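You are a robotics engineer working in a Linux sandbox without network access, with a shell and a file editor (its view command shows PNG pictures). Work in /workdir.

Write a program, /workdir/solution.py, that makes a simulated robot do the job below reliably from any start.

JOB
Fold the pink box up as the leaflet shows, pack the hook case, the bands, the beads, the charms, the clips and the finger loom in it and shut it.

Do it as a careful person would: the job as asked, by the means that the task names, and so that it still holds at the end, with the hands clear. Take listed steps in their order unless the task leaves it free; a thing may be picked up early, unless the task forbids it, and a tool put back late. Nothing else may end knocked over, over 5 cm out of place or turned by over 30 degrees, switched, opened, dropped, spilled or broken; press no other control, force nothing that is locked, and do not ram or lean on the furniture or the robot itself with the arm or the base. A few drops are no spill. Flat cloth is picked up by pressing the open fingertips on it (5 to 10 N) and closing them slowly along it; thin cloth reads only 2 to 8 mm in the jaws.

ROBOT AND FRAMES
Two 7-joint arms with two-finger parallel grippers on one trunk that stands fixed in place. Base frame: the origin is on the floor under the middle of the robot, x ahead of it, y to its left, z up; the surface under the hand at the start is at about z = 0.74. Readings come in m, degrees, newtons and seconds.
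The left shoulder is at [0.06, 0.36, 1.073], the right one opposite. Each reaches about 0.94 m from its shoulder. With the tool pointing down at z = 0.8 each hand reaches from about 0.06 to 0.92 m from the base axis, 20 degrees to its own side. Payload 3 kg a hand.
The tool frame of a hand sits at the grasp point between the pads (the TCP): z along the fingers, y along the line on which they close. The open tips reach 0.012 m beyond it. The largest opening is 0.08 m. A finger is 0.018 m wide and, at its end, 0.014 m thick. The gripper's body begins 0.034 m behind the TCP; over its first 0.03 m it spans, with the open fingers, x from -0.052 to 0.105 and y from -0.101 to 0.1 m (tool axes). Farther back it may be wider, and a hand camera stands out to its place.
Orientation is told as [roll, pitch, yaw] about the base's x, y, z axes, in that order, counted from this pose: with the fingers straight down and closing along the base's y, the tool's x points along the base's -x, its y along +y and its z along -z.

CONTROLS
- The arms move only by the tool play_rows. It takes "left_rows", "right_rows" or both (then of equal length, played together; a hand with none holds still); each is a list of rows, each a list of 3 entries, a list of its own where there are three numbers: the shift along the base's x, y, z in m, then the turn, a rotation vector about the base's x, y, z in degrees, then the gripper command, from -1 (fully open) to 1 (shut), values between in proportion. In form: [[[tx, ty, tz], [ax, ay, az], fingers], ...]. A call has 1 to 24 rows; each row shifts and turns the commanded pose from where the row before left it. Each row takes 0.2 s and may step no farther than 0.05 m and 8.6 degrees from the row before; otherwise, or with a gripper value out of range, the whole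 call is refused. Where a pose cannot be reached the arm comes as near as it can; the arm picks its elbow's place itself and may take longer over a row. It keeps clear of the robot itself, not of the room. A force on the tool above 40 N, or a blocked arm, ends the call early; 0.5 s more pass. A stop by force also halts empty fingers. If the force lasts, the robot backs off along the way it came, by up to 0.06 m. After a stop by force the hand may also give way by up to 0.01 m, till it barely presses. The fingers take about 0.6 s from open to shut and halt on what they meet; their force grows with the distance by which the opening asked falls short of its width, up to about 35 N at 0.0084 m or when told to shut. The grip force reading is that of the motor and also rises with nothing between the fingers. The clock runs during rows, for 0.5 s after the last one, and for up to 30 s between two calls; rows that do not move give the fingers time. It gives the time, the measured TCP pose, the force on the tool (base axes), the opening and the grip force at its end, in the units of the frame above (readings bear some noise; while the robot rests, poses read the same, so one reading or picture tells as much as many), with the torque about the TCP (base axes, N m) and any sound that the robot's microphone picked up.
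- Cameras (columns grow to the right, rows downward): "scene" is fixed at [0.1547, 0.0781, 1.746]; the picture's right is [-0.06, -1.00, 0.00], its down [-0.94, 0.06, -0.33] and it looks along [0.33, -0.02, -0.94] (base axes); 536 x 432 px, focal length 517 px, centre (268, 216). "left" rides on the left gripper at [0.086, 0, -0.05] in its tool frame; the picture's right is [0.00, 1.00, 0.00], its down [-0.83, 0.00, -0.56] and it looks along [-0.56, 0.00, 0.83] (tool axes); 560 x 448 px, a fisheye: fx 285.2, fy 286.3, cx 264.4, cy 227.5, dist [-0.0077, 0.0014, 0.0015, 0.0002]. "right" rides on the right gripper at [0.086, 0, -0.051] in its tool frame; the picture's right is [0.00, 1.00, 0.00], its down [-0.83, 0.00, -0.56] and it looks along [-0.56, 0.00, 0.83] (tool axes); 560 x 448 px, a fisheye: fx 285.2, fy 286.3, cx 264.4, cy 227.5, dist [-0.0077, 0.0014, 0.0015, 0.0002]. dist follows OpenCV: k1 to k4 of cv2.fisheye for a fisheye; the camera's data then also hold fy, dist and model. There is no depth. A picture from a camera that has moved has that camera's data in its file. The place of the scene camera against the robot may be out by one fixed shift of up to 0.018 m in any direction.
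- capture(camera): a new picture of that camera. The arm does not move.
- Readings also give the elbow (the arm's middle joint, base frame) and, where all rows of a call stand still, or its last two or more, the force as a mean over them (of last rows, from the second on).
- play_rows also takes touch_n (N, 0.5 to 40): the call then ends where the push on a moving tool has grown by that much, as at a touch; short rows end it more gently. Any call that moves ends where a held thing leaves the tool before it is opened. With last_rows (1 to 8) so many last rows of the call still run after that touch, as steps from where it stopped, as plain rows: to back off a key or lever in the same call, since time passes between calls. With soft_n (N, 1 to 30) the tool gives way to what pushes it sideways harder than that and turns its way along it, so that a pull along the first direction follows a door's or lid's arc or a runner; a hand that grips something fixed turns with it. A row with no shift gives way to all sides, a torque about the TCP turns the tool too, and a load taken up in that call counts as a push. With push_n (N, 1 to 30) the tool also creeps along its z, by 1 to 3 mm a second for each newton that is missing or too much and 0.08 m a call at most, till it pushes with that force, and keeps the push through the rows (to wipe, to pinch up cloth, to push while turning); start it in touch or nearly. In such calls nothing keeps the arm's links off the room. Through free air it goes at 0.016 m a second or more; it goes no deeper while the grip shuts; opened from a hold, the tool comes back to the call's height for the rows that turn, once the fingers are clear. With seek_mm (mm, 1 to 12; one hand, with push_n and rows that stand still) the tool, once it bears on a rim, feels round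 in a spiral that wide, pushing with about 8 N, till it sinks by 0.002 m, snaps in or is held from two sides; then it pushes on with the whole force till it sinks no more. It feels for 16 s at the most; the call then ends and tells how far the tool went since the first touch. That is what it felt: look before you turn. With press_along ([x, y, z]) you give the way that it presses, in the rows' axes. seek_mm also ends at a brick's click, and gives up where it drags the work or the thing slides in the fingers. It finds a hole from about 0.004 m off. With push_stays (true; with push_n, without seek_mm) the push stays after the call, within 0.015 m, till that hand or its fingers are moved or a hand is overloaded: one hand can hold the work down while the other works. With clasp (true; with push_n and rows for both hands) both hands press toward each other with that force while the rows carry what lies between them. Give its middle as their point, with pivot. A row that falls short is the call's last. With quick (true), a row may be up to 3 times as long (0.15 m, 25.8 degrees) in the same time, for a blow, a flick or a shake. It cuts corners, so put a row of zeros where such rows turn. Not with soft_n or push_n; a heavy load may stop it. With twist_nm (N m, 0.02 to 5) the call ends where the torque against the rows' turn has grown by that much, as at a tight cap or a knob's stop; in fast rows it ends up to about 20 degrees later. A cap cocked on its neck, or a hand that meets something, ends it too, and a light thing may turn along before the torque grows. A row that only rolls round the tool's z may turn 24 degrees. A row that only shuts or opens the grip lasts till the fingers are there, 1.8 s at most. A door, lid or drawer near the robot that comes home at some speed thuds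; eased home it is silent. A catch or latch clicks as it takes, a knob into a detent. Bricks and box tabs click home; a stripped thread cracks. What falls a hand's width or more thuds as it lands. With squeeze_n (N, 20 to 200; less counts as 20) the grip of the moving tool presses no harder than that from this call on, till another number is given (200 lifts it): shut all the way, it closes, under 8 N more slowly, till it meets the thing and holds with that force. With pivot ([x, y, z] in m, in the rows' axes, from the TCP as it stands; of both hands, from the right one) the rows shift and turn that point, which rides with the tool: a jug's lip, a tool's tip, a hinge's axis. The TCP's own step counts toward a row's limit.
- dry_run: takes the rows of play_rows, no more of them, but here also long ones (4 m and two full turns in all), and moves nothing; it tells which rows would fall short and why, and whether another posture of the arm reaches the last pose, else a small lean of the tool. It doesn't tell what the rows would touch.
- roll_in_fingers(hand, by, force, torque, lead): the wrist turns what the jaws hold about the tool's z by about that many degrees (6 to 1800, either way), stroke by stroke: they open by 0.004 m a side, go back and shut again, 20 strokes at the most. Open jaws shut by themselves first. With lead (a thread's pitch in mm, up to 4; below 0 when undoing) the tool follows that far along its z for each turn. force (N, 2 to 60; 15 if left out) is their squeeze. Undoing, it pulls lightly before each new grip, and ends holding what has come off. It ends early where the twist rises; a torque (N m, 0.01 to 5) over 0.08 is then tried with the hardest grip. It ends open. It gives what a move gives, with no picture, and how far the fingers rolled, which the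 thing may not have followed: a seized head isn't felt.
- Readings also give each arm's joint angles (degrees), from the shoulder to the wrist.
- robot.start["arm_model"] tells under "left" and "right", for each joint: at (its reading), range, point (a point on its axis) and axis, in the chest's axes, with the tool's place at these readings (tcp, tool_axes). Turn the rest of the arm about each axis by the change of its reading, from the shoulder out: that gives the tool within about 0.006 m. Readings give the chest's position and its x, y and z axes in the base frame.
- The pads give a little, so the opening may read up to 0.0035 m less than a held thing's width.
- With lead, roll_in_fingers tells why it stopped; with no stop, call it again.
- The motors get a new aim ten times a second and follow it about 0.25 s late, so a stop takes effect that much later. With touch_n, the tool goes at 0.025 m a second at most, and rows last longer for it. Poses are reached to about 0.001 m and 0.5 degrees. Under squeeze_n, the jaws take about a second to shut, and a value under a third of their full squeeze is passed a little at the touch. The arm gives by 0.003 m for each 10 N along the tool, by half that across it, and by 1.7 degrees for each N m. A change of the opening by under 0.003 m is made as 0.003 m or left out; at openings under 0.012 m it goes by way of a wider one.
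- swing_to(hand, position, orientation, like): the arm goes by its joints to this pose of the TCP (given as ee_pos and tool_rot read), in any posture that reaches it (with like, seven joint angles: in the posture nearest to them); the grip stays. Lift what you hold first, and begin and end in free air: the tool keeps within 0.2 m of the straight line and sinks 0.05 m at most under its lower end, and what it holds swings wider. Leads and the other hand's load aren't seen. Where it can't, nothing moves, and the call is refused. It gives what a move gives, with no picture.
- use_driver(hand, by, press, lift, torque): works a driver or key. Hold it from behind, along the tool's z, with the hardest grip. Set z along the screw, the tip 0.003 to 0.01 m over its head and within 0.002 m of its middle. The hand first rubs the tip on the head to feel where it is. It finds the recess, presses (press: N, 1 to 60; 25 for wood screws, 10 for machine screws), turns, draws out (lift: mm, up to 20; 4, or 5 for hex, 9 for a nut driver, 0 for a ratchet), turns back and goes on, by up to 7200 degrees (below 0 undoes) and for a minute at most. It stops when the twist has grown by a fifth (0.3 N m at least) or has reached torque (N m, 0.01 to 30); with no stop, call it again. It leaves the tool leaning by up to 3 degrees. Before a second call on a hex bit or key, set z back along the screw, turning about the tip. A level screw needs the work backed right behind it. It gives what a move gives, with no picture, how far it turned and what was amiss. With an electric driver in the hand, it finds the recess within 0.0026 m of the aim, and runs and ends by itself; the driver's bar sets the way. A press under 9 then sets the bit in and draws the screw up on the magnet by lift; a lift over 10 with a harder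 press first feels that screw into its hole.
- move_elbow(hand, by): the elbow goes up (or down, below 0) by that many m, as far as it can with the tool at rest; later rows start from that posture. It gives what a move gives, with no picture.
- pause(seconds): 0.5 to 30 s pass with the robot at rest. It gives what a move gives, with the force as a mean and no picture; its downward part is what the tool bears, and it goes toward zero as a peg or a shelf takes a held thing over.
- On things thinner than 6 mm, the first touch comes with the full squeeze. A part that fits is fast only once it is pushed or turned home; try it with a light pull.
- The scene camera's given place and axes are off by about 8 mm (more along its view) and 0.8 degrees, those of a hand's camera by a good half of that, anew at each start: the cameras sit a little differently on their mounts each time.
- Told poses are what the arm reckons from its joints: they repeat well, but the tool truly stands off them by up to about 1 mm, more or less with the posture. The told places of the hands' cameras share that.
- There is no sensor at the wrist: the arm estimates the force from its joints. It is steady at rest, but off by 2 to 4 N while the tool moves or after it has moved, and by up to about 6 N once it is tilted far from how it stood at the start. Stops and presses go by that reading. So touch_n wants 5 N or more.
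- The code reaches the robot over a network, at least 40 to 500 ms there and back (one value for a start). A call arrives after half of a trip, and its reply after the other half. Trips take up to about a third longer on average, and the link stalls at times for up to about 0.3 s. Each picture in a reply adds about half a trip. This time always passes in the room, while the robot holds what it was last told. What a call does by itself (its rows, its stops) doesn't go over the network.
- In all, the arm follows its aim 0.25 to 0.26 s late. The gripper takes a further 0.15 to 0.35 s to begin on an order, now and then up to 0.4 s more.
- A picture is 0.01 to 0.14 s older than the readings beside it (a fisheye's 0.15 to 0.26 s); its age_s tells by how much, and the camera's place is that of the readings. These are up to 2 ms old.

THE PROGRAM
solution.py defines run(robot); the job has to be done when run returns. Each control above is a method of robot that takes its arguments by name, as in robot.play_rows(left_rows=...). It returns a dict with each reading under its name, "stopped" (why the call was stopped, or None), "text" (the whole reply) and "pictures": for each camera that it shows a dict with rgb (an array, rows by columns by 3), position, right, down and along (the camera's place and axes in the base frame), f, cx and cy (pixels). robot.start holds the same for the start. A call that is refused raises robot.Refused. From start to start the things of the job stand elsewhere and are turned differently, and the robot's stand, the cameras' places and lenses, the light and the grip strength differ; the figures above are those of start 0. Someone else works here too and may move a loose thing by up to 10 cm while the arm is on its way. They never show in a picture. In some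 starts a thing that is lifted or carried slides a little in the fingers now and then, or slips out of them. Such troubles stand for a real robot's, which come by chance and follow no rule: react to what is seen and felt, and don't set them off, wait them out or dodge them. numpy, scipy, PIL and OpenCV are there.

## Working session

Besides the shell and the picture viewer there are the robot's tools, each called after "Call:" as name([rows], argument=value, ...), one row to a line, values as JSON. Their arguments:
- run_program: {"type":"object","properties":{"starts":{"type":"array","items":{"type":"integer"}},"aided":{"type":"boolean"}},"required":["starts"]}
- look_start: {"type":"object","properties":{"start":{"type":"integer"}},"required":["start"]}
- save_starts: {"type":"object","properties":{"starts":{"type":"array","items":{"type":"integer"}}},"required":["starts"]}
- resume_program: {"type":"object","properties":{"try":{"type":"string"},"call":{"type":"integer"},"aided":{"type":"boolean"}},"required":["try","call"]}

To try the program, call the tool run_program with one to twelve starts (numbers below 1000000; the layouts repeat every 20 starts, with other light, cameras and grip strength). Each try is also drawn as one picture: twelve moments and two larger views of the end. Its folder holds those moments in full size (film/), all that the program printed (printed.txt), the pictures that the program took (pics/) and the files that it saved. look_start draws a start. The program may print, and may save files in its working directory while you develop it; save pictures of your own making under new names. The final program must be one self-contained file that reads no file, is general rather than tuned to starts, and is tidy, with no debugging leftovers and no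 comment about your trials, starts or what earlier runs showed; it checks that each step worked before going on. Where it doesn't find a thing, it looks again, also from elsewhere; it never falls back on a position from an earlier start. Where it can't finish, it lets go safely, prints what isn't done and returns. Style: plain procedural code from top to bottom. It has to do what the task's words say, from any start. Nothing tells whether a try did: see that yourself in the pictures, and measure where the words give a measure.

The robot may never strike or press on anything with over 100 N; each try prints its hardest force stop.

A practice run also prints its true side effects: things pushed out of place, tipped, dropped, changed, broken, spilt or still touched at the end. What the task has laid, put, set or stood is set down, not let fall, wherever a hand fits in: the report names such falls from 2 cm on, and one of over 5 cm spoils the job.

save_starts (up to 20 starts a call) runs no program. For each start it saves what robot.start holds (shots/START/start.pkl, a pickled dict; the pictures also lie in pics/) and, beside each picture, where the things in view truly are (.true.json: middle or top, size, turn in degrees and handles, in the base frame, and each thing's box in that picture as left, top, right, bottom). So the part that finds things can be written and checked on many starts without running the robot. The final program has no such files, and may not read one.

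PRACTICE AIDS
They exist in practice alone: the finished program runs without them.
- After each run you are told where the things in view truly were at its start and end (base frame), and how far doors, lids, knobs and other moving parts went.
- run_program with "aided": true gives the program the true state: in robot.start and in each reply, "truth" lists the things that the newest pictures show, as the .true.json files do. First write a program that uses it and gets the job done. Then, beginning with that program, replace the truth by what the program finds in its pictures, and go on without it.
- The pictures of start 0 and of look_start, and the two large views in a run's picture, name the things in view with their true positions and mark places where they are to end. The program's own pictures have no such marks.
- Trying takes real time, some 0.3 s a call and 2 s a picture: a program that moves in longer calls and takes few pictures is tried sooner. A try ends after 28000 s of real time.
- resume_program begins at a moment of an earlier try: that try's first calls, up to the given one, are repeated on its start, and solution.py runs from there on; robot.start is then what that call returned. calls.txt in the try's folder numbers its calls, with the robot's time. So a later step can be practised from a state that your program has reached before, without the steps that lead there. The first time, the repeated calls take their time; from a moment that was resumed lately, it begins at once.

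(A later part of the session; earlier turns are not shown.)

Call:
run_program(starts=[508,509,510,511,512,513,514,515,516,517,518,519])

```text
start 508: the program ran to its end; ended at 913 s after 449 calls; force stops 0; side effects: none; picture: runs/101_start508/film.png
truly, at the start (base frame, m): pink box middle [0.604, -0.026, 0.741], turned -16.0 degrees; hook case middle [0.732, -0.243, 0.748], turned -72.0 degrees; pink box inside top [0.605, -0.024, 0.743], turned -16.0 degrees; bands middle [0.444, 0.082, 0.75], turned 131.0 degrees; beads middle [0.495, 0.386, 0.75], turned 154.0 degrees; charms middle [0.553, 0.284, 0.75], turned -47.0 degrees; clips middle [0.494, -0.248, 0.748], turned -36.0 degrees; finger loom middle [0.421, -0.082, 0.751], turned 52.0 degrees; pink box left lid wing middle [0.564, 0.181, 0.741], turned to 0.0 degrees (shut 90.0, open 0.0); pink box inner wall middle [0.564, -0.169, 0.741], turned to 0.0 degrees (shut 90.0, open 0.0); pink box wall top middle [0.571, -0.143, 0.741], turned to -0.0 degrees (shut 90.0, open 0.0); pink box lid middle [0.654, 0.152, 0.741], turned to 0.0 degrees (shut 90.0, open 0.0); pink box lid flap middle [0.678, 0.235, 0.741], turned to 0.0 degrees (shut 90.0, open 0.0); pink box front wall middle [0.578, -0.118, 0.741], turned to -0.0 degrees (shut 90.0, open 0.0); pink box left back ear middle [0.529, 0.094, 0.741], turned to 0.0 degrees (shut 90.0, open 0.0); pink box right front ear middle [0.679, -0.148, 0.741], turned to -0.0 degrees (shut 90.0, open 0.0)
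truly, at the end (base frame, m): pink box middle [0.536, -0.117, 0.741], turned 0.0 degrees; pink box inside top [0.536, -0.116, 0.743], turned 0.0 degrees; pink box wall top middle [0.536, -0.186, 0.789], turned to 88.3 degrees (shut 90.0, open 0.0); pink box front wall middle [0.536, -0.189, 0.765], turned to 89.4 degrees (shut 90.0, open 0.0); pink box inner wall middle [0.536, -0.182, 0.766], turned to 90.8 degrees (shut 90.0, open 0.0); pink box lid flap middle [0.536, -0.178, 0.769], turned to 86.8 degrees (shut 90.0, open 0.0); pink box left side middle [0.454, -0.118, 0.765], turned to 89.2 degrees (shut 90.0, open 0.0); pink box left lid wing middle [0.46, -0.113, 0.771], turned to 93.4 degrees (shut 90.0, open 0.0); pink box lid middle [0.536, -0.11, 0.788], turned to 92.7 degrees (shut 90.0, open 0.0); pink box right side middle [0.618, -0.117, 0.765], turned to 89.2 degrees (shut 90.0, open 0.0); pink box left back ear middle [0.48, -0.049, 0.765], turned to 89.4 degrees (shut 90.0, open 0.0); pink box back wall middle [0.536, -0.045, 0.765], turned to 87.3 degrees (shut 90.0, open 0.0)
truly, parts that move: pink box left lid wing turns from 90 (shut) to 0 (open) degrees: 0 at the start, 0 to 164.3 on the way, 93.4 at the end; pink box inner wall turns from 90 (shut) to 0 (open) degrees: 0 at the start, 0 to 99.9 on the way, 90.8 at the end; pink box wall top turns from 90 (shut) to 0 (open) degrees: -0 at the start, -0.3 to 98.2 on the way, 88.3 at the end; pink box lid turns from 90 (shut) to 0 (open) degrees: 0 at the start, -0.1 to 92.7 on the way, 92.7 at the end; pink box lid flap turns from 90 (shut) to 0 (open) degrees: 0 at the start, 0 to 104.2 on the way, 86.8 at the end; pink box front wall turns from 90 (shut) to 0 (open) degrees: -0 at the start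, -0 to 90.7 on the way, 89.4 at the end; pink box left back ear turns from 90 (shut) to 0 (open) degrees: 0 at the start, -27.1 to 162.3 on the way, 89.4 at the end; pink box right front ear turns from 90 (shut) to 0 (open) degrees: -0 at the start, -23.7 to 147.4 on the way, 89.6 at the end
The box is folded, packed and shut.

start 509: the program ran to its end; ended at 861 s after 439 calls; force stops 1, the hardest at 40 N; side effects: none; picture: runs/101_start509/film.png
truly, at the start (base frame, m): pink box middle [0.469, 0.052, 0.741], turned 2.0 degrees; hook case middle [0.499, -0.255, 0.748], turned -94.0 degrees; pink box inside top [0.469, 0.053, 0.743], turned 2.0 degrees; bands middle [0.357, 0.462, 0.75], turned 56.0 degrees; beads middle [0.456, 0.556, 0.75], turned 76.0 degrees; charms middle [0.465, 0.417, 0.75], turned -15.0 degrees; clips middle [0.311, -0.136, 0.748], turned -26.0 degrees; finger loom middle [0.425, -0.198, 0.751], turned -59.0 degrees; pink box lid flap middle [0.459, 0.322, 0.741], turned to 0.0 degrees (shut 90.0, open 0.0); pink box lid middle [0.462, 0.237, 0.741], turned to -0.0 degrees (shut 90.0, open 0.0); pink box right lid wing middle [0.557, 0.243, 0.741], turned to 0.0 degrees (shut 90.0, open 0.0); pink box left lid wing middle [0.367, 0.236, 0.741], turned to 0.0 degrees (shut 90.0, open 0.0); pink box left front ear middle [0.367, -0.049, 0.741], turned to -0.0 degrees (shut 90.0, open 0.0); pink box back wall middle [0.465, 0.147, 0.741], turned to -0.0 degrees (shut 90.0, open 0.0); pink box wall top middle [0.473, -0.07, 0.741], turned to -0.0 degrees (shut 90.0, open 0.0); pink box front wall middle [0.472, -0.044, 0.741], turned to -0.0 degrees (shut 90.0, open 0.0)
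truly, at the end (base frame, m): pink box middle [0.442, -0.117, 0.741], turned 0.0 degrees; pink box inside top [0.442, -0.115, 0.743], turned 0.0 degrees; pink box wall top middle [0.441, -0.186, 0.789], turned to 89.1 degrees (shut 90.0, open 0.0); pink box front wall middle [0.441, -0.189, 0.765], turned to 89.4 degrees (shut 90.0, open 0.0); pink box inner wall middle [0.441, -0.182, 0.765], turned to 90.0 degrees (shut 90.0, open 0.0); pink box lid flap middle [0.441, -0.177, 0.769], turned to 86.7 degrees (shut 90.0, open 0.0); pink box lid middle [0.442, -0.11, 0.788], turned to 92.8 degrees (shut 90.0, open 0.0); pink box right lid wing middle [0.518, -0.113, 0.771], turned to 92.3 degrees (shut 90.0, open 0.0); pink box right side middle [0.523, -0.118, 0.765], turned to 89.2 degrees (shut 90.0, open 0.0); pink box left lid wing middle [0.365, -0.112, 0.771], turned to 92.8 degrees (shut 90.0, open 0.0); pink box left side middle [0.36, -0.117, 0.765], turned to 89.2 degrees (shut 90.0, open 0.0); pink box back wall middle [0.442, -0.044, 0.765], turned to 87.3 degrees (shut 90.0, open 0.0); pink box left back ear middle [0.387, -0.048, 0.765], turned to 89.4 degrees (shut 90.0, open 0.0); leaflet middle [0.823, 0.163, 0.873], turned -106.0 degrees
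truly, parts that move: pink box lid flap turns from 90 (shut) to 0 (open) degrees: 0 at the start, 0 to 100.3 on the way, 86.7 at the end; pink box lid turns from 90 (shut) to 0 (open) degrees: -0 at the start, -0 to 92.8 on the way, 92.8 at the end; pink box right lid wing turns from 90 (shut) to 0 (open) degrees: 0 at the start, 0 to 163.1 on the way, 92.3 at the end; pink box left lid wing turns from 90 (shut) to 0 (open) degrees: 0 at the start, 0 to 163.7 on the way, 92.8 at the end; pink box left front ear turns from 90 (shut) to 0 (open) degrees: -0 at the start, -27.8 to 150.5 on the way, 89.6 at the end; pink box back wall turns from 90 (shut) to 0 (open) degrees: -0 at the start, -1.4 to 90.6 on the way, 87.3 at the end; pink box wall top turns from 90 (shut) to 0 (open) degrees: -0 at the start, -0.3 to 98.3 on the way, 89.1 at the end; pink box front wall turns from 90 (shut) to 0 (open) degrees: -0 at the start, -0 to 90.9 on the way, 89.4 at the end
Trying again: a hand ran into something.
The box is folded, packed and shut.

start 510: the program ran to its end; ended at 929 s after 474 calls; force stops 1, the hardest at 40 N; side effects: none; picture: runs/101_start510/film.png
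truly, at the start (base frame, m): pink box middle [0.379, 0.131, 0.741], turned -22.0 degrees; hook case middle [0.408, -0.239, 0.748], turned 3.0 degrees; pink box inside top [0.38, 0.133, 0.743], turned -22.0 degrees; bands middle [0.507, 0.479, 0.75], turned -88.0 degrees; beads middle [0.299, 0.435, 0.75], turned -51.0 degrees; charms middle [0.383, 0.415, 0.75], turned 42.0 degrees; clips middle [0.629, -0.169, 0.748], turned 21.0 degrees; finger loom middle [0.57, -0.072, 0.751], turned 67.0 degrees; leaflet middle [0.768, 0.105, 0.873], turned -90.0 degrees; pink box lid flap middle [0.482, 0.382, 0.741], turned to 0.0 degrees (shut 90.0, open 0.0); pink box right side middle [0.477, 0.091, 0.741], turned to -0.0 degrees (shut 90.0, open 0.0); pink box right front ear middle [0.439, 0.001, 0.741], turned to -0.0 degrees (shut 90.0, open 0.0); pink box lid middle [0.45, 0.303, 0.741], turned to -0.0 degrees (shut 90.0, open 0.0); pink box right back ear middle [0.512, 0.179, 0.741], turned to 0.0 degrees (shut 90.0, open 0.0); pink box left lid wing middle [0.363, 0.341, 0.741], turned to 0.0 degrees (shut 90.0, open 0.0); pink box right lid wing middle [0.538, 0.269, 0.741], turned to 0.0 degrees (shut 90.0, open 0.0)
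truly, at the end (base frame, m): pink box middle [0.445, -0.115, 0.741], turned 0.0 degrees; pink box inside top [0.445, -0.114, 0.743], turned 0.0 degrees; pink box wall top middle [0.445, -0.184, 0.789], turned to 88.7 degrees (shut 90.0, open 0.0); pink box front wall middle [0.445, -0.187, 0.765], turned to 89.4 degrees (shut 90.0, open 0.0); pink box lid flap middle [0.445, -0.176, 0.766], turned to 85.7 degrees (shut 90.0, open 0.0); pink box lid middle [0.445, -0.108, 0.787], turned to 94.0 degrees (shut 90.0, open 0.0); pink box right side middle [0.527, -0.115, 0.765], turned to 89.4 degrees (shut 90.0, open 0.0); pink box left side middle [0.363, -0.115, 0.765], turned to 89.4 degrees (shut 90.0, open 0.0); pink box left lid wing middle [0.369, -0.111, 0.769], turned to 93.8 degrees (shut 90.0, open 0.0); pink box back wall middle [0.445, -0.043, 0.765], turned to 87.4 degrees (shut 90.0, open 0.0); pink box left back ear middle [0.39, -0.047, 0.765], turned to 89.4 degrees (shut 90.0, open 0.0); leaflet middle [0.782, 0.108, 0.873], turned -87.0 degrees
truly, parts that move: pink box lid flap turns from 90 (shut) to 0 (open) degrees: 0 at the start, 0 to 103.2 on the way, 85.7 at the end; pink box right side turns from 90 (shut) to 0 (open) degrees: -0 at the start, -0 to 145.6 on the way, 89.4 at the end; pink box right front ear turns from 90 (shut) to 0 (open) degrees: -0 at the start, -20.8 to 146.7 on the way, 89.6 at the end; pink box lid turns from 90 (shut) to 0 (open) degrees: -0 at the start, -0 to 94 on the way, 94 at the end; pink box right back ear turns from 90 (shut) to 0 (open) degrees: 0 at the start, -21.1 to 162.1 on the way, 89.4 at the end; pink box left lid wing turns from 90 (shut) to 0 (open) degrees: 0 at the start, 0 to 165.5 on the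 way, 93.8 at the end; pink box right lid wing turns from 90 (shut) to 0 (open) degrees: 0 at the start, 0 to 163.1 on the way, 93 at the end; pink box back wall turns from 90 (shut) to 0 (open) degrees: -0 at the start, -0.3 to 90.6 on the way, 87.4 at the end
Trying again: a hand ran into something.
The box is folded, packed and shut.

start 511: the program ran to its end; ended at 790 s after 403 calls; force stops 0; side effects: none; picture: runs/101_start511/film.png
truly, at the start (base frame, m): pink box middle [0.469, 0.062, 0.741], turned 3.0 degrees; hook case middle [0.543, -0.232, 0.748], turned 6.0 degrees; pink box inside top [0.469, 0.064, 0.743], turned 3.0 degrees; bands middle [0.449, 0.45, 0.75], turned -4.0 degrees; beads middle [0.518, 0.435, 0.75], turned -13.0 degrees; charms middle [0.607, 0.283, 0.75], turned -148.0 degrees; clips middle [0.537, -0.327, 0.748], turned -137.0 degrees; finger loom middle [0.454, -0.431, 0.751], turned 179.0 degrees; pink box lid flap middle [0.455, 0.332, 0.741], turned to 0.0 degrees (shut 90.0, open 0.0); pink box lid middle [0.46, 0.247, 0.741], turned to -0.0 degrees (shut 90.0, open 0.0); pink box right lid wing middle [0.554, 0.255, 0.741], turned to 0.0 degrees (shut 90.0, open 0.0); pink box left lid wing middle [0.365, 0.245, 0.741], turned to 0.0 degrees (shut 90.0, open 0.0); pink box back wall middle [0.464, 0.157, 0.741], turned to -0.0 degrees (shut 90.0, open 0.0); pink box right back ear middle [0.569, 0.162, 0.741], turned to 0.0 degrees (shut 90.0, open 0.0); pink box right front ear middle [0.579, -0.03, 0.741], turned to -0.0 degrees (shut 90.0, open 0.0); pink box inner wall middle [0.477, -0.086, 0.741], turned to 0.0 degrees (shut 90.0, open 0.0)
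truly, at the end (base frame, m): pink box middle [0.44, -0.119, 0.741], turned -1.0 degrees; pink box inside top [0.44, -0.117, 0.743], turned -1.0 degrees; pink box wall top middle [0.439, -0.187, 0.789], turned to 88.3 degrees (shut 90.0, open 0.0); pink box front wall middle [0.439, -0.191, 0.765], turned to 89.4 degrees (shut 90.0, open 0.0); pink box inner wall middle [0.44, -0.184, 0.766], turned to 90.9 degrees (shut 90.0, open 0.0); pink box lid flap middle [0.44, -0.179, 0.768], turned to 86.4 degrees (shut 90.0, open 0.0); pink box lid middle [0.44, -0.112, 0.788], turned to 93.2 degrees (shut 90.0, open 0.0); pink box right side middle [0.522, -0.12, 0.765], turned to 89.3 degrees (shut 90.0, open 0.0); pink box left lid wing middle [0.365, -0.114, 0.77], turned to 94.7 degrees (shut 90.0, open 0.0); pink box left side middle [0.358, -0.118, 0.765], turned to 89.3 degrees (shut 90.0, open 0.0); pink box back wall middle [0.441, -0.046, 0.765], turned to 87.4 degrees (shut 90.0, open 0.0); pink box left back ear middle [0.385, -0.05, 0.765], turned to 89.4 degrees (shut 90.0, open 0.0)
truly, parts that move: pink box lid flap turns from 90 (shut) to 0 (open) degrees: 0 at the start, 0 to 103.6 on the way, 86.4 at the end; pink box lid turns from 90 (shut) to 0 (open) degrees: -0 at the start, -0.1 to 93.2 on the way, 93.2 at the end; pink box right lid wing turns from 90 (shut) to 0 (open) degrees: 0 at the start, 0 to 164.8 on the way, 93.4 at the end; pink box left lid wing turns from 90 (shut) to 0 (open) degrees: 0 at the start, 0 to 166.8 on the way, 94.7 at the end; pink box back wall turns from 90 (shut) to 0 (open) degrees: -0 at the start, -0.3 to 90.6 on the way, 87.4 at the end; pink box right back ear turns from 90 (shut) to 0 (open) degrees: 0 at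 the start, -24.5 to 161.5 on the way, 89.4 at the end; pink box right front ear turns from 90 (shut) to 0 (open) degrees: -0 at the start, -24.1 to 148 on the way, 89.6 at the end; pink box inner wall turns from 90 (shut) to 0 (open) degrees: 0 at the start, 0 to 106.3 on the way, 90.9 at the end
The box is folded, packed and shut.

start 512: the program ran to its end; ended at 772 s after 407 calls; force stops 0; side effects: none; picture: runs/101_start512/film.png
truly, at the start (base frame, m): pink box middle [0.508, 0.004, 0.741], turned -17.0 degrees; hook case middle [0.713, -0.298, 0.748], turned 46.0 degrees; pink box inside top [0.508, 0.005, 0.743], turned -17.0 degrees; bands middle [0.755, 0.349, 0.75], turned 77.0 degrees; beads middle [0.466, 0.424, 0.75], turned -154.0 degrees; charms middle [0.544, 0.371, 0.75], turned 101.0 degrees; clips middle [0.599, -0.288, 0.748], turned 88.0 degrees; finger loom middle [0.506, -0.229, 0.751], turned -167.0 degrees; pink box inner wall middle [0.465, -0.139, 0.741], turned to 0.0 degrees (shut 90.0, open 0.0); pink box lid flap middle [0.585, 0.263, 0.741], turned to 0.0 degrees (shut 90.0, open 0.0); pink box wall top middle [0.473, -0.113, 0.741], turned to -0.0 degrees (shut 90.0, open 0.0); pink box right front ear middle [0.58, -0.12, 0.741], turned to -0.0 degrees (shut 90.0, open 0.0); pink box front wall middle [0.48, -0.088, 0.741], turned to -0.0 degrees (shut 90.0, open 0.0); pink box lid middle [0.561, 0.181, 0.741], turned to -0.0 degrees (shut 90.0, open 0.0); pink box right lid wing middle [0.652, 0.157, 0.741], turned to 0.0 degrees (shut 90.0, open 0.0); pink box left lid wing middle [0.471, 0.211, 0.741], turned to 0.0 degrees (shut 90.0, open 0.0)
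truly, at the end (base frame, m): pink box inside top [0.536, -0.117, 0.743], turned -1.0 degrees; pink box wall top middle [0.534, -0.187, 0.789], turned to 87.9 degrees (shut 90.0, open 0.0); pink box front wall middle [0.534, -0.191, 0.765], turned to 89.4 degrees (shut 90.0, open 0.0); pink box inner wall middle [0.535, -0.183, 0.766], turned to 91.2 degrees (shut 90.0, open 0.0); pink box lid flap middle [0.535, -0.179, 0.768], turned to 86.3 degrees (shut 90.0, open 0.0); pink box left side middle [0.454, -0.117, 0.765], turned to 89.3 degrees (shut 90.0, open 0.0); pink box left lid wing middle [0.46, -0.113, 0.77], turned to 92.3 degrees (shut 90.0, open 0.0); pink box lid middle [0.536, -0.112, 0.788], turned to 93.3 degrees (shut 90.0, open 0.0); pink box right side middle [0.618, -0.12, 0.765], turned to 89.3 degrees (shut 90.0, open 0.0); pink box left back ear middle [0.482, -0.049, 0.765], turned to 89.5 degrees (shut 90.0, open 0.0); pink box back wall middle [0.537, -0.046, 0.765], turned to 87.4 degrees (shut 90.0, open 0.0)
truly, parts that move: pink box inner wall turns from 90 (shut) to 0 (open) degrees: 0 at the start, 0 to 108 on the way, 91.2 at the end; pink box lid flap turns from 90 (shut) to 0 (open) degrees: 0 at the start, 0 to 104.3 on the way, 86.3 at the end; pink box wall top turns from 90 (shut) to 0 (open) degrees: -0 at the start, -0.3 to 97.5 on the way, 87.9 at the end; pink box right front ear turns from 90 (shut) to 0 (open) degrees: -0 at the start, -21.9 to 144.4 on the way, 89.6 at the end; pink box front wall turns from 90 (shut) to 0 (open) degrees: -0 at the start, -0.1 to 91.3 on the way, 89.4 at the end; pink box lid turns from 90 (shut) to 0 (open) degrees: -0 at the start, -0 to 93.3 on the way, 93.3 at the end; pink box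 right lid wing turns from 90 (shut) to 0 (open) degrees: 0 at the start, 0 to 164.6 on the way, 93.5 at the end; pink box left lid wing turns from 90 (shut) to 0 (open) degrees: 0 at the start, 0 to 162.8 on the way, 92.3 at the end
The box is folded, packed and shut.

start 513: the program ran to its end; ended at 698 s after 391 calls; force stops 0; side effects: none; picture: runs/101_start513/film.png
truly, at the start (base frame, m): pink box middle [0.454, 0.003, 0.741], turned -6.0 degrees; hook case middle [0.366, -0.398, 0.748], turned -105.0 degrees; pink box inside top [0.455, 0.004, 0.743], turned -6.0 degrees; bands middle [0.482, 0.34, 0.75], turned 52.0 degrees; beads middle [0.611, 0.271, 0.75], turned 169.0 degrees; charms middle [0.682, 0.299, 0.75], turned 8.0 degrees; clips middle [0.546, -0.229, 0.748], turned -97.0 degrees; finger loom middle [0.451, -0.35, 0.751], turned 93.0 degrees; pink box right lid wing middle [0.569, 0.18, 0.741], turned to 0.0 degrees (shut 90.0, open 0.0); pink box lid flap middle [0.484, 0.272, 0.741], turned to 0.0 degrees (shut 90.0, open 0.0); pink box lid middle [0.474, 0.187, 0.741], turned to -0.0 degrees (shut 90.0, open 0.0); pink box right back ear middle [0.569, 0.085, 0.741], turned to 0.0 degrees (shut 90.0, open 0.0); pink box right front ear middle [0.548, -0.105, 0.741], turned to -0.0 degrees (shut 90.0, open 0.0); pink box inner wall middle [0.438, -0.145, 0.741], turned to 0.0 degrees (shut 90.0, open 0.0); pink box back wall middle [0.465, 0.097, 0.741], turned to -0.0 degrees (shut 90.0, open 0.0); pink box left lid wing middle [0.381, 0.2, 0.741], turned to 0.0 degrees (shut 90.0, open 0.0)
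truly, at the end (base frame, m): pink box middle [0.439, -0.117, 0.741], turned 0.0 degrees; pink box inside top [0.439, -0.115, 0.743], turned 0.0 degrees; pink box wall top middle [0.44, -0.185, 0.789], turned to 89.1 degrees (shut 90.0, open 0.0); pink box front wall middle [0.44, -0.189, 0.765], turned to 89.4 degrees (shut 90.0, open 0.0); pink box inner wall middle [0.44, -0.182, 0.765], turned to 90.1 degrees (shut 90.0, open 0.0); pink box lid flap middle [0.44, -0.177, 0.769], turned to 86.7 degrees (shut 90.0, open 0.0); pink box lid middle [0.439, -0.11, 0.788], turned to 92.9 degrees (shut 90.0, open 0.0); pink box right lid wing middle [0.516, -0.112, 0.77], turned to 91.8 degrees (shut 90.0, open 0.0); pink box right side middle [0.521, -0.116, 0.765], turned to 89.2 degrees (shut 90.0, open 0.0); pink box left lid wing middle [0.363, -0.113, 0.771], turned to 92.4 degrees (shut 90.0, open 0.0); pink box left side middle [0.357, -0.117, 0.765], turned to 89.2 degrees (shut 90.0, open 0.0); pink box back wall middle [0.439, -0.044, 0.765], turned to 87.3 degrees (shut 90.0, open 0.0); pink box left back ear middle [0.384, -0.049, 0.765], turned to 89.4 degrees (shut 90.0, open 0.0)
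truly, parts that move: pink box right lid wing turns from 90 (shut) to 0 (open) degrees: 0 at the start, 0 to 163.2 on the way, 91.8 at the end; pink box lid flap turns from 90 (shut) to 0 (open) degrees: 0 at the start, 0 to 101.2 on the way, 86.7 at the end; pink box lid turns from 90 (shut) to 0 (open) degrees: -0 at the start, -0 to 92.9 on the way, 92.9 at the end; pink box right back ear turns from 90 (shut) to 0 (open) degrees: 0 at the start, -21.9 to 161.7 on the way, 89.4 at the end; pink box right front ear turns from 90 (shut) to 0 (open) degrees: -0 at the start, -21.6 to 146.3 on the way, 89.6 at the end; pink box inner wall turns from 90 (shut) to 0 (open) degrees: 0 at the start, 0 to 107.6 on the way, 90.1 at the end; pink box back wall turns from 90 (shut) to 0 (open) degrees: -0 at the start, -0.2 to 90.6 on the way, 87.3 at the end; pink box left lid wing turns from 90 (shut) to 0 (open) degrees: 0 at the start, 0 to 163.8 on the way, 92.4 at the end
The box is folded, packed and shut.

start 514: the program ran to its end; ended at 747 s after 440 calls; force stops 0; side effects: none; picture: runs/101_start514/film.png
truly, at the start (base frame, m): pink box middle [0.577, 0.083, 0.741], turned 19.0 degrees; hook case middle [0.632, -0.212, 0.748], turned 41.0 degrees; pink box inside top [0.577, 0.085, 0.743], turned 19.0 degrees; bands middle [0.569, 0.451, 0.75], turned -179.0 degrees; beads middle [0.682, 0.341, 0.75], turned 88.0 degrees; charms middle [0.509, 0.514, 0.75], turned -7.0 degrees; clips middle [0.474, -0.137, 0.748], turned 178.0 degrees; finger loom middle [0.469, -0.195, 0.751], turned 152.0 degrees; pink box lid flap middle [0.489, 0.339, 0.741], turned to 0.0 degrees (shut 90.0, open 0.0); pink box right lid wing middle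 [0.606, 0.292, 0.741], turned to 0.0 degrees (shut 90.0, open 0.0); pink box lid middle [0.517, 0.258, 0.741], turned to -0.0 degrees (shut 90.0, open 0.0); pink box left front ear middle [0.51, -0.043, 0.741], turned to -0.0 degrees (shut 90.0, open 0.0); pink box left lid wing middle [0.426, 0.23, 0.741], turned to 0.0 degrees (shut 90.0, open 0.0); pink box left side middle [0.478, 0.049, 0.741], turned to -0.0 degrees (shut 90.0, open 0.0); pink box back wall middle [0.546, 0.173, 0.741], turned to -0.0 degrees (shut 90.0, open 0.0); pink box wall top middle [0.617, -0.032, 0.741], turned to -0.0 degrees (shut 90.0, open 0.0)
truly, at the end (base frame, m): pink box middle [0.539, -0.118, 0.741], turned 0.0 degrees; pink box inside top [0.539, -0.116, 0.743], turned 0.0 degrees; pink box wall top middle [0.539, -0.186, 0.789], turned to 88.2 degrees (shut 90.0, open 0.0); pink box front wall middle [0.539, -0.189, 0.765], turned to 89.4 degrees (shut 90.0, open 0.0); pink box inner wall middle [0.539, -0.182, 0.766], turned to 90.9 degrees (shut 90.0, open 0.0); pink box lid flap middle [0.539, -0.178, 0.768], turned to 86.3 degrees (shut 90.0, open 0.0); pink box left side middle [0.457, -0.117, 0.765], turned to 89.3 degrees (shut 90.0, open 0.0); pink box left lid wing middle [0.463, -0.113, 0.77], turned to 92.2 degrees (shut 90.0, open 0.0); pink box lid middle [0.539, -0.111, 0.788], turned to 93.3 degrees (shut 90.0, open 0.0); pink box right side middle [0.621, -0.118, 0.765], turned to 89.3 degrees (shut 90.0, open 0.0); pink box left back ear middle [0.484, -0.049, 0.765], turned to 89.4 degrees (shut 90.0, open 0.0); pink box back wall middle [0.54, -0.045, 0.765], turned to 87.3 degrees (shut 90.0, open 0.0); leaflet middle [0.835, 0.179, 0.873], turned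 -91.0 degrees
truly, parts that move: pink box lid flap turns from 90 (shut) to 0 (open) degrees: 0 at the start, 0 to 103.4 on the way, 86.3 at the end; pink box right lid wing turns from 90 (shut) to 0 (open) degrees: 0 at the start, 0 to 162.4 on the way, 92 at the end; pink box lid turns from 90 (shut) to 0 (open) degrees: -0 at the start, -0.1 to 93.3 on the way, 93.3 at the end; pink box left front ear turns from 90 (shut) to 0 (open) degrees: -0 at the start, -27.7 to 147.9 on the way, 89.6 at the end; pink box left lid wing turns from 90 (shut) to 0 (open) degrees: 0 at the start, 0 to 163.6 on the way, 92.2 at the end; pink box left side turns from 90 (shut) to 0 (open) degrees: -0 at the start, -0 to 148.1 on the way, 89.3 at the end; pink box back wall turns from 90 (shut) to 0 (open) degrees: -0 at the start, -0.8 to 90.6 on the way, 87.3 at the end; pink box wall top turns from 90 (shut) to 0 (open) degrees: -0 at the start, -0.3 to 97.7 on the way, 88.2 at the end
The box is folded, packed and shut.

start 515: the program ran to its end; ended at 828 s after 451 calls; force stops 0; side effects: none; picture: runs/101_start515/film.png
truly, at the start (base frame, m): pink box middle [0.394, 0.063, 0.741], turned -6.0 degrees; hook case middle [0.468, -0.212, 0.748], turned -88.0 degrees; pink box inside top [0.394, 0.065, 0.743], turned -6.0 degrees; bands middle [0.603, 0.307, 0.75], turned -42.0 degrees; beads middle [0.294, 0.354, 0.75], turned 80.0 degrees; charms middle [0.26, 0.234, 0.75], turned 177.0 degrees; clips middle [0.291, -0.231, 0.748], turned 111.0 degrees; finger loom middle [0.401, -0.372, 0.751], turned 142.0 degrees; leaflet middle [0.679, -0.021, 0.873], turned -106.0 degrees; pink box right lid wing middle [0.508, 0.24, 0.741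], turned to 0.0 degrees (shut 90.0, open 0.0); pink box right front ear middle [0.488, -0.045, 0.741], turned to -0.0 degrees (shut 90.0, open 0.0); pink box lid flap middle [0.422, 0.332, 0.741], turned to 0.0 degrees (shut 90.0, open 0.0); pink box right back ear middle [0.508, 0.146, 0.741], turned to 0.0 degrees (shut 90.0, open 0.0); pink box lid middle [0.413, 0.247, 0.741], turned to -0.0 degrees (shut 90.0, open 0.0); pink box back wall middle [0.404, 0.158, 0.741], turned to -0.0 degrees (shut 90.0, open 0.0); pink box right side middle [0.499, 0.052, 0.741], turned to -0.0 degrees (shut 90.0, open 0.0)
truly, at the end (base frame, m): pink box middle [0.382, -0.11, 0.741], turned 0.0 degrees; pink box inside top [0.382, -0.108, 0.743], turned 0.0 degrees; pink box wall top middle [0.382, -0.179, 0.789], turned to 89.1 degrees (shut 90.0, open 0.0); pink box front wall middle [0.382, -0.182, 0.765], turned to 89.4 degrees (shut 90.0, open 0.0); pink box lid flap middle [0.382, -0.17, 0.773], turned to 88.2 degrees (shut 90.0, open 0.0); pink box right lid wing middle [0.459, -0.106, 0.773], turned to 89.7 degrees (shut 90.0, open 0.0); pink box right side middle [0.463, -0.11, 0.765], turned to 89.1 degrees (shut 90.0, open 0.0); pink box lid middle [0.382, -0.103, 0.79], turned to 91.1 degrees (shut 90.0, open 0.0); pink box left lid wing middle [0.305, -0.106, 0.773], turned to 91.7 degrees (shut 90.0, open 0.0); pink box left side middle [0.3, -0.11, 0.765], turned to 89.1 degrees (shut 90.0, open 0.0); pink box back wall middle [0.382, -0.037, 0.765], turned to 87.1 degrees (shut 90.0, open 0.0); leaflet middle [0.683, -0.019, 0.873], turned -105.0 degrees
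truly, parts that move: pink box right lid wing turns from 90 (shut) to 0 (open) degrees: 0 at the start, 0 to 159.6 on the way, 89.7 at the end; pink box right front ear turns from 90 (shut) to 0 (open) degrees: -0 at the start, -19 to 145.3 on the way, 89.6 at the end; pink box lid flap turns from 90 (shut) to 0 (open) degrees: 0 at the start, 0 to 105.5 on the way, 88.2 at the end; pink box right back ear turns from 90 (shut) to 0 (open) degrees: 0 at the start, -19.4 to 162.2 on the way, 89.4 at the end; pink box lid turns from 90 (shut) to 0 (open) degrees: -0 at the start, -0.1 to 91.1 on the way, 91.1 at the end; pink box back wall turns from 90 (shut) to 0 (open) degrees: -0 at the start, -0.2 to 90.6 on the way, 87.1 at the end; pink box right side turns from 90 (shut) to 0 (open) degrees: -0 at the start, -0 to 144.9 on the way, 89.1 at the end; pink box left lid wing turns from 90 (shut) to 0 (open) degrees: 0 at the start, 0 to 163 on the way, 91.7 at the end
The box is folded, packed and shut.

start 516: the program ran to its end; ended at 740 s after 437 calls; force stops 0; side effects: none; picture: runs/101_start516/film.png
truly, at the start (base frame, m): pink box middle [0.405, -0.016, 0.741], turned 18.0 degrees; hook case middle [0.463, -0.296, 0.748], turned 59.0 degrees; pink box inside top [0.405, -0.015, 0.743], turned 18.0 degrees; bands middle [0.323, 0.355, 0.75], turned 44.0 degrees; beads middle [0.513, 0.381, 0.75], turned 28.0 degrees; charms middle [0.395, 0.431, 0.75], turned 53.0 degrees; clips middle [0.541, -0.209, 0.748], turned 124.0 degrees; finger loom middle [0.371, -0.287, 0.751], turned 32.0 degrees; pink box right lid wing middle [0.436, 0.192, 0.741], turned to 0.0 degrees (shut 90.0, open 0.0); pink box lid flap middle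 [0.32, 0.241, 0.741], turned to 0.0 degrees (shut 90.0, open 0.0); pink box lid middle [0.347, 0.16, 0.741], turned to -0.0 degrees (shut 90.0, open 0.0); pink box right front ear middle [0.536, -0.076, 0.741], turned to -0.0 degrees (shut 90.0, open 0.0); pink box inner wall middle [0.452, -0.157, 0.741], turned to -0.0 degrees (shut 90.0, open 0.0); pink box wall top middle [0.444, -0.132, 0.741], turned to -0.0 degrees (shut 90.0, open 0.0); pink box right back ear middle [0.475, 0.107, 0.741], turned to 0.0 degrees (shut 90.0, open 0.0); pink box front wall middle [0.435, -0.107, 0.741], turned to -0.0 degrees (shut 90.0, open 0.0)
truly, at the end (base frame, m): pink box middle [0.444, -0.114, 0.741], turned -1.0 degrees; pink box inside top [0.444, -0.112, 0.743], turned -1.0 degrees; pink box wall top middle [0.443, -0.182, 0.789], turned to 82.6 degrees (shut 90.0, open 0.0); pink box front wall middle [0.443, -0.185, 0.765], turned to 89.4 degrees (shut 90.0, open 0.0); pink box inner wall middle [0.443, -0.178, 0.766], turned to 96.5 degrees (shut 90.0, open 0.0); pink box lid middle [0.444, -0.107, 0.786], turned to 94.7 degrees (shut 90.0, open 0.0); pink box right side middle [0.525, -0.114, 0.765], turned to 89.6 degrees (shut 90.0, open 0.0); pink box left side middle [0.362, -0.113, 0.765], turned to 89.6 degrees (shut 90.0, open 0.0); pink box left lid wing middle [0.368, -0.108, 0.768], turned to 93.4 degrees (shut 90.0, open 0.0); pink box back wall middle [0.444, -0.041, 0.765], turned to 87.5 degrees (shut 90.0, open 0.0); pink box left back ear middle [0.389, -0.045, 0.765], turned to 89.7 degrees (shut 90.0, open 0.0); leaflet middle [0.752, 0.091, 0.873], turned -91.0 degrees
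truly, parts that move: pink box right lid wing turns from 90 (shut) to 0 (open) degrees: 0 at the start, 0 to 163 on the way, 91.5 at the end; pink box lid flap turns from 90 (shut) to 0 (open) degrees: 0 at the start, 0 to 100.4 on the way, 85 at the end; pink box lid turns from 90 (shut) to 0 (open) degrees: -0 at the start, -0 to 94.7 on the way, 94.7 at the end; pink box right front ear turns from 90 (shut) to 0 (open) degrees: -0 at the start, -18.3 to 146.1 on the way, 89.6 at the end; pink box inner wall turns from 90 (shut) to 0 (open) degrees: -0 at the start, -0 to 119.2 on the way, 96.5 at the end; pink box wall top turns from 90 (shut) to 0 (open) degrees: -0 at the start, -0.2 to 84.9 on the way, 82.6 at the end; pink box right back ear turns from 90 (shut) to 0 (open) degrees: 0 at the start, -18.7 to 160.3 on the way, 89.7 at the end; pink box front wall turns from 90 (shut) to 0 (open) degrees: -0 at the start, -0 to 91.9 on the way, 89.4 at the end
The box is folded, packed and shut.

start 517: the program ran to its end; ended at 705 s after 406 calls; force stops 0; side effects: none; picture: runs/101_start517/film.png
truly, at the start (base frame, m): pink box middle [0.506, -0.051, 0.741], turned 1.0 degrees; hook case middle [0.416, -0.245, 0.748], turned -31.0 degrees; pink box inside top [0.506, -0.05, 0.743], turned 1.0 degrees; bands middle [0.405, 0.286, 0.75], turned -38.0 degrees; beads middle [0.635, 0.332, 0.75], turned 157.0 degrees; charms middle [0.474, 0.391, 0.75], turned -139.0 degrees; clips middle [0.627, -0.274, 0.748], turned 3.0 degrees; finger loom middle [0.441, -0.333, 0.751], turned -52.0 degrees; pink box inner wall middle [0.509, -0.2, 0.741], turned to 0.0 degrees (shut 90.0, open 0.0); pink box wall top middle [0.509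, -0.173, 0.741], turned to -0.0 degrees (shut 90.0, open 0.0); pink box front wall middle [0.508, -0.147, 0.741], turned to -0.0 degrees (shut 90.0, open 0.0); pink box right lid wing middle [0.597, 0.139, 0.741], turned to 0.0 degrees (shut 90.0, open 0.0); pink box right front ear middle [0.613, -0.146, 0.741], turned to -0.0 degrees (shut 90.0, open 0.0); pink box left front ear middle [0.403, -0.151, 0.741], turned to -0.0 degrees (shut 90.0, open 0.0); pink box lid flap middle [0.5, 0.219, 0.741], turned to 0.0 degrees (shut 90.0, open 0.0); pink box lid middle [0.502, 0.134, 0.741], turned to -0.0 degrees (shut 90.0, open 0.0)
truly, at the end (base frame, m): pink box inside top [0.487, -0.115, 0.743], turned 0.0 degrees; pink box wall top middle [0.486, -0.185, 0.789], turned to 88.0 degrees (shut 90.0, open 0.0); pink box front wall middle [0.486, -0.188, 0.765], turned to 89.4 degrees (shut 90.0, open 0.0); pink box inner wall middle [0.486, -0.181, 0.766], turned to 91.1 degrees (shut 90.0, open 0.0); pink box lid flap middle [0.486, -0.177, 0.766], turned to 85.6 degrees (shut 90.0, open 0.0); pink box lid middle [0.487, -0.11, 0.787], turned to 94.1 degrees (shut 90.0, open 0.0); pink box left side middle [0.405, -0.116, 0.765], turned to 89.5 degrees (shut 90.0, open 0.0); pink box left lid wing middle [0.411, -0.112, 0.769], turned to 93.6 degrees (shut 90.0, open 0.0); pink box right side middle [0.569, -0.117, 0.765], turned to 89.5 degrees (shut 90.0, open 0.0); pink box left back ear middle [0.432, -0.048, 0.765], turned to 89.5 degrees (shut 90.0, open 0.0); pink box back wall middle [0.487, -0.044, 0.765], turned to 87.4 degrees (shut 90.0, open 0.0)
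truly, parts that move: pink box inner wall turns from 90 (shut) to 0 (open) degrees: 0 at the start, 0 to 108.6 on the way, 91.1 at the end; pink box wall top turns from 90 (shut) to 0 (open) degrees: -0 at the start, -0.3 to 96.8 on the way, 88 at the end; pink box front wall turns from 90 (shut) to 0 (open) degrees: -0 at the start, -0.1 to 91.4 on the way, 89.4 at the end; pink box right lid wing turns from 90 (shut) to 0 (open) degrees: 0 at the start, 0 to 166.9 on the way, 93.9 at the end; pink box right front ear turns from 90 (shut) to 0 (open) degrees: -0 at the start, -23.7 to 145.2 on the way, 89.6 at the end; pink box left front ear turns from 90 (shut) to 0 (open) degrees: -0 at the start, -27.8 to 148.4 on the way, 89.6 at the end; pink box lid flap turns from 90 (shut) to 0 (open) degrees: 0 at the start, 0 to 103.6 on the way, 85.6 at the end; pink box lid turns from 90 (shut) to 0 (open) degrees: -0 at the start, -0 to 94.1 on the way, 94.1 at the end
The box is folded, packed and shut.

start 518: the program ran to its end; ended at 818 s after 447 calls; force stops 0; side effects: none; picture: runs/101_start518/film.png
truly, at the start (base frame, m): pink box middle [0.44, -0.078, 0.741], turned -157.0 degrees; hook case middle [0.342, -0.243, 0.748], turned -64.0 degrees; pink box inside top [0.441, -0.079, 0.743], turned -157.0 degrees; bands middle [0.306, 0.217, 0.75], turned -74.0 degrees; beads middle [0.414, 0.265, 0.75], turned -40.0 degrees; charms middle [0.549, 0.272, 0.75], turned 86.0 degrees; clips middle [0.266, -0.317, 0.748], turned 9.0 degrees; finger loom middle [0.348, -0.395, 0.751], turned 126.0 degrees; pink box lid middle [0.514, -0.247, 0.741], turned to 0.0 degrees (shut 90.0, open 0.0); pink box back wall middle [0.478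, -0.165, 0.741], turned to -0.0 degrees (shut 90.0, open 0.0); pink box right lid wing middle [0.429, -0.288, 0.741], turned to 0.0 degrees (shut 90.0, open 0.0); pink box right back ear middle [0.382, -0.206, 0.741], turned to 0.0 degrees (shut 90.0, open 0.0); pink box left lid wing middle [0.602, -0.212, 0.741], turned to 0.0 degrees (shut 90.0, open 0.0); pink box lid flap middle [0.548, -0.326, 0.741], turned to 0.0 degrees (shut 90.0, open 0.0); pink box left back ear middle [0.574, -0.123, 0.741], turned to 0.0 degrees (shut 90.0, open 0.0); leaflet middle [0.757, 0.006, 0.873], turned -85.0 degrees
truly, at the end (base frame, m): pink box middle [0.44, 0.117, 0.741], turned -179.0 degrees; pink box inside top [0.44, 0.115, 0.743], turned -179.0 degrees; pink box wall top middle [0.439, 0.186, 0.789], turned to 87.7 degrees (shut 90.0, open 0.0); pink box front wall middle [0.439, 0.189, 0.765], turned to 89.4 degrees (shut 90.0, open 0.0); pink box inner wall middle [0.439, 0.182, 0.766], turned to 91.5 degrees (shut 90.0, open 0.0); pink box lid flap middle [0.439, 0.177, 0.768], turned to 86.3 degrees (shut 90.0, open 0.0); pink box lid middle [0.44, 0.11, 0.788], turned to 93.3 degrees (shut 90.0, open 0.0); pink box left side middle [0.522, 0.119, 0.765], turned to 89.3 degrees (shut 90.0, open 0.0); pink box right lid wing middle [0.364, 0.112, 0.77], turned to 93.1 degrees (shut 90.0, open 0.0); pink box right side middle [0.358, 0.116, 0.765], turned to 89.3 degrees (shut 90.0, open 0.0); pink box back wall middle [0.441, 0.045, 0.765], turned to 87.4 degrees (shut 90.0, open 0.0)
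truly, parts that move: pink box lid turns from 90 (shut) to 0 (open) degrees: 0 at the start, -0.1 to 93.3 on the way, 93.3 at the end; pink box back wall turns from 90 (shut) to 0 (open) degrees: -0 at the start, -0.3 to 90.6 on the way, 87.4 at the end; pink box right lid wing turns from 90 (shut) to 0 (open) degrees: 0 at the start, 0 to 165.3 on the way, 93.1 at the end; pink box right back ear turns from 90 (shut) to 0 (open) degrees: 0 at the start, -27.8 to 160 on the way, 89.5 at the end; pink box left lid wing turns from 90 (shut) to 0 (open) degrees: 0 at the start, 0 to 162.9 on the way, 91.9 at the end; pink box lid flap turns from 90 (shut) to 0 (open) degrees: 0 at the start, 0 to 100.8 on the way, 86.3 at the end; pink box left back ear turns from 90 (shut) to 0 (open) degrees: 0 at the start, -23.1 to 161.3 on the way, 89.5 at the end; pink box left front ear turns from 90 (shut) to 0 (open) degrees: -0 at the start, -22.8 to 145.8 on the way, 89.6 at the end
The box is folded, packed and shut.

start 519: the program ran to its end; ended at 846 s after 427 calls; force stops 0; side effects: none; picture: runs/101_start519/film.png
truly, at the start (base frame, m): pink box middle [0.39, 0.061, 0.741], turned 26.0 degrees; hook case middle [0.449, -0.225, 0.748], turned -139.0 degrees; pink box inside top [0.389, 0.063, 0.743], turned 26.0 degrees; bands middle [0.353, 0.449, 0.75], turned -5.0 degrees; beads middle [0.537, 0.49, 0.75], turned -65.0 degrees; charms middle [0.525, 0.392, 0.75], turned 128.0 degrees; clips middle [0.292, -0.154, 0.748], turned 4.0 degrees; finger loom middle [0.314, -0.269, 0.751], turned 134.0 degrees; pink box inner wall middle [0.454, -0.073, 0.741], turned to 0.0 degrees (shut 90.0, open 0.0); pink box wall top middle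 [0.443, -0.049, 0.741], turned to -0.0 degrees (shut 90.0, open 0.0); pink box front wall middle [0.431, -0.024, 0.741], turned to -0.0 degrees (shut 90.0, open 0.0); pink box right front ear middle [0.527, 0.019, 0.741], turned to -0.0 degrees (shut 90.0, open 0.0); leaflet middle [0.685, 0.032, 0.873], turned -105.0 degrees; pink box right lid wing middle [0.394, 0.272, 0.741], turned to 0.0 degrees (shut 90.0, open 0.0); pink box left front ear middle [0.337, -0.072, 0.741], turned to -0.0 degrees (shut 90.0, open 0.0); pink box right side middle [0.485, 0.107, 0.741], turned to -0.0 degrees (shut 90.0, open 0.0)
truly, at the end (base frame, m): pink box middle [0.396, -0.113, 0.741], turned 0.0 degrees; pink box inside top [0.396, -0.111, 0.743], turned 0.0 degrees; pink box wall top middle [0.396, -0.182, 0.789], turned to 88.5 degrees (shut 90.0, open 0.0); pink box front wall middle [0.396, -0.185, 0.765], turned to 89.4 degrees (shut 90.0, open 0.0); pink box lid flap middle [0.396, -0.173, 0.768], turned to 86.2 degrees (shut 90.0, open 0.0); pink box lid middle [0.396, -0.106, 0.788], turned to 93.4 degrees (shut 90.0, open 0.0); pink box right side middle [0.478, -0.113, 0.765], turned to 89.3 degrees (shut 90.0, open 0.0); pink box left lid wing middle [0.32, -0.108, 0.77], turned to 93.2 degrees (shut 90.0, open 0.0); pink box left side middle [0.315, -0.113, 0.765], turned to 89.3 degrees (shut 90.0, open 0.0); pink box back wall middle [0.397, -0.04, 0.765], turned to 87.4 degrees (shut 90.0, open 0.0); leaflet middle [0.685, 0.032, 0.873], turned -105.0 degrees
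truly, parts that move: pink box inner wall turns from 90 (shut) to 0 (open) degrees: 0 at the start, 0 to 106.3 on the way, 90.6 at the end; pink box wall top turns from 90 (shut) to 0 (open) degrees: -0 at the start, -0.2 to 97.9 on the way, 88.5 at the end; pink box front wall turns from 90 (shut) to 0 (open) degrees: -0 at the start, -0.1 to 90.9 on the way, 89.4 at the end; pink box right front ear turns from 90 (shut) to 0 (open) degrees: -0 at the start, -26.7 to 145 on the way, 89.6 at the end; pink box right lid wing turns from 90 (shut) to 0 (open) degrees: 0 at the start, 0 to 164.8 on the way, 93.6 at the end; pink box left front ear turns from 90 (shut) to 0 (open) degrees: -0 at the start, -23.3 to 146.7 on the way, 89.6 at the end; pink box right side turns from 90 (shut) to 0 (open) degrees: -0 at the start, -0 to 147.7 on the way, 89.3 at the end; pink box right back ear turns from 90 (shut) to 0 (open) degrees: 0 at the start, -27.2 to 162.9 on the way, 89.5 at the end
The box is folded, packed and shut.
```

```bash
cd /workdir; cat dev/tray.py; ls runs/101_start515 runs/101_start515/film; ls runs/101_start515/pics | tail -30
```

```text
import sys,json,glob,numpy as np
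from PIL import Image
exec(open('src/a_core.py').read()+''.join(l for l in open('src/b_see.py') if '#DEV' not in l))
np.set_printoptions(precision=1,suppress=True)
d=sys.argv[1]; pose=np.array(eval(sys.argv[2]),float)
S.update(mount={'left':np.zeros(6),'right':np.zeros(6)},packed=list(THINGS),edge=(200,0),things={})
S['angles']={n:90 for n in PANELS if n not in('base','back wall','lid','flap')}|{'flap':44}
for f in sys.argv[3:]:
    pic=json.load(open(f'{d}/pics/{f}.json')); pic['rgb']=np.array(Image.open(f'{d}/pics/{f}.png').convert('RGB'))
    v=prepare(pic,f.split('_')[1]); set_frame(*pose,1)
    p,_,sh=fit_box([v],pose,S['angles'],reaches=(12,6,3))
    print(f,p,round(sh,2),{n:to_box([*find_thing([v],n)[:2],0])[:2] for n in THINGS if find_thing([v],n) is not None})
runs/101_start515:
calls.txt
film
film.png
pics
printed.txt
solution.py

runs/101_start515/film:
00_0s.png
01_38s.png
02_63s.png
03_99s.png
04_142s.png
05_208s.png
06_259s.png
07_364s.png
08_507s.png
09_661s.png
10_735s.png
11_828s.png
419_right.json
419_right.png
423_right.json
423_right.png
425_right.json
425_right.png
432_right.json
432_right.png
436_right.json
436_right.png
438_right.json
438_right.png
445_right.json
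445_right.png
446_left.json
446_left.png
448_right.json
448_right.png
449_left.json
449_left.png
463_right.json
463_right.png
499_right.json
499_right.png
500_left.json
500_left.png
502_right.json
502_right.png
503_left.json
503_left.png
```

View /workdir/runs/101_start515/film.png

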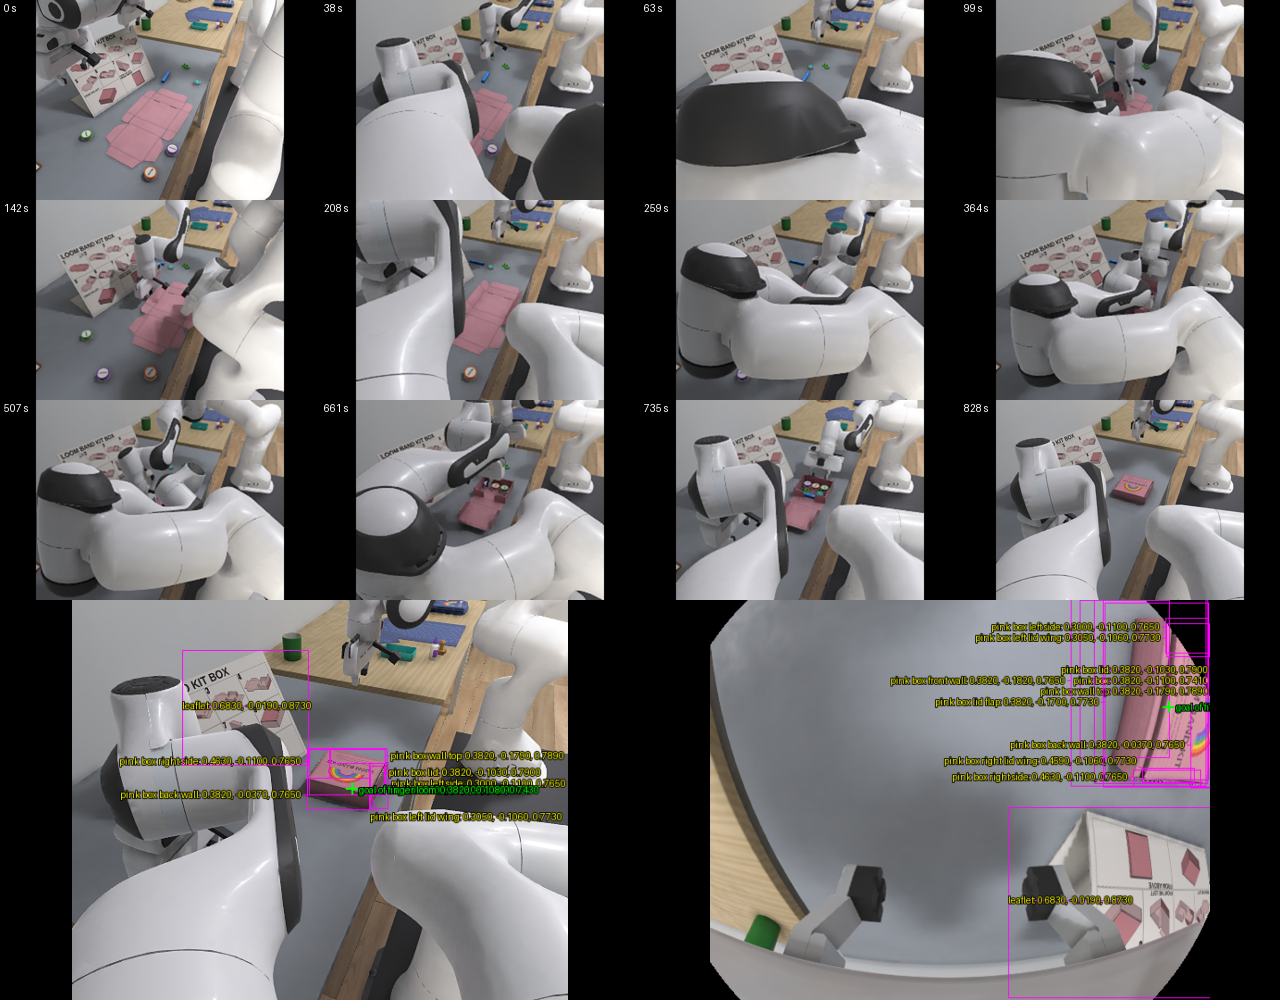

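```bash
cd /workdir; cat > dev/lasttray.py <<'P'
import sys,glob,os
from PIL import Image,ImageDraw
ds=sys.argv[1:]
W,H=373,299
im=Image.new('RGB',(W*4,H*((len(ds)+3)//4)))
for i,d in enumerate(ds):
    fs=sorted(glob.glob(d+'/pics/*.png'),key=lambda f:int(os.path.basename(f).split('_')[0]))
    f=fs[-7]
    p=Image.open(f).convert('RGB').crop((60,0,480,336)).resize((W,H)); ImageDraw.Draw(p).text((4,4),d[-3:]+' '+os.path.basename(f),fill='yellow')
    im.paste(p,(i%4*W,i//4*H))
im.save('view/m.png')
P
python3 dev/lasttray.py runs/101_*
```

```text
(no output)
```

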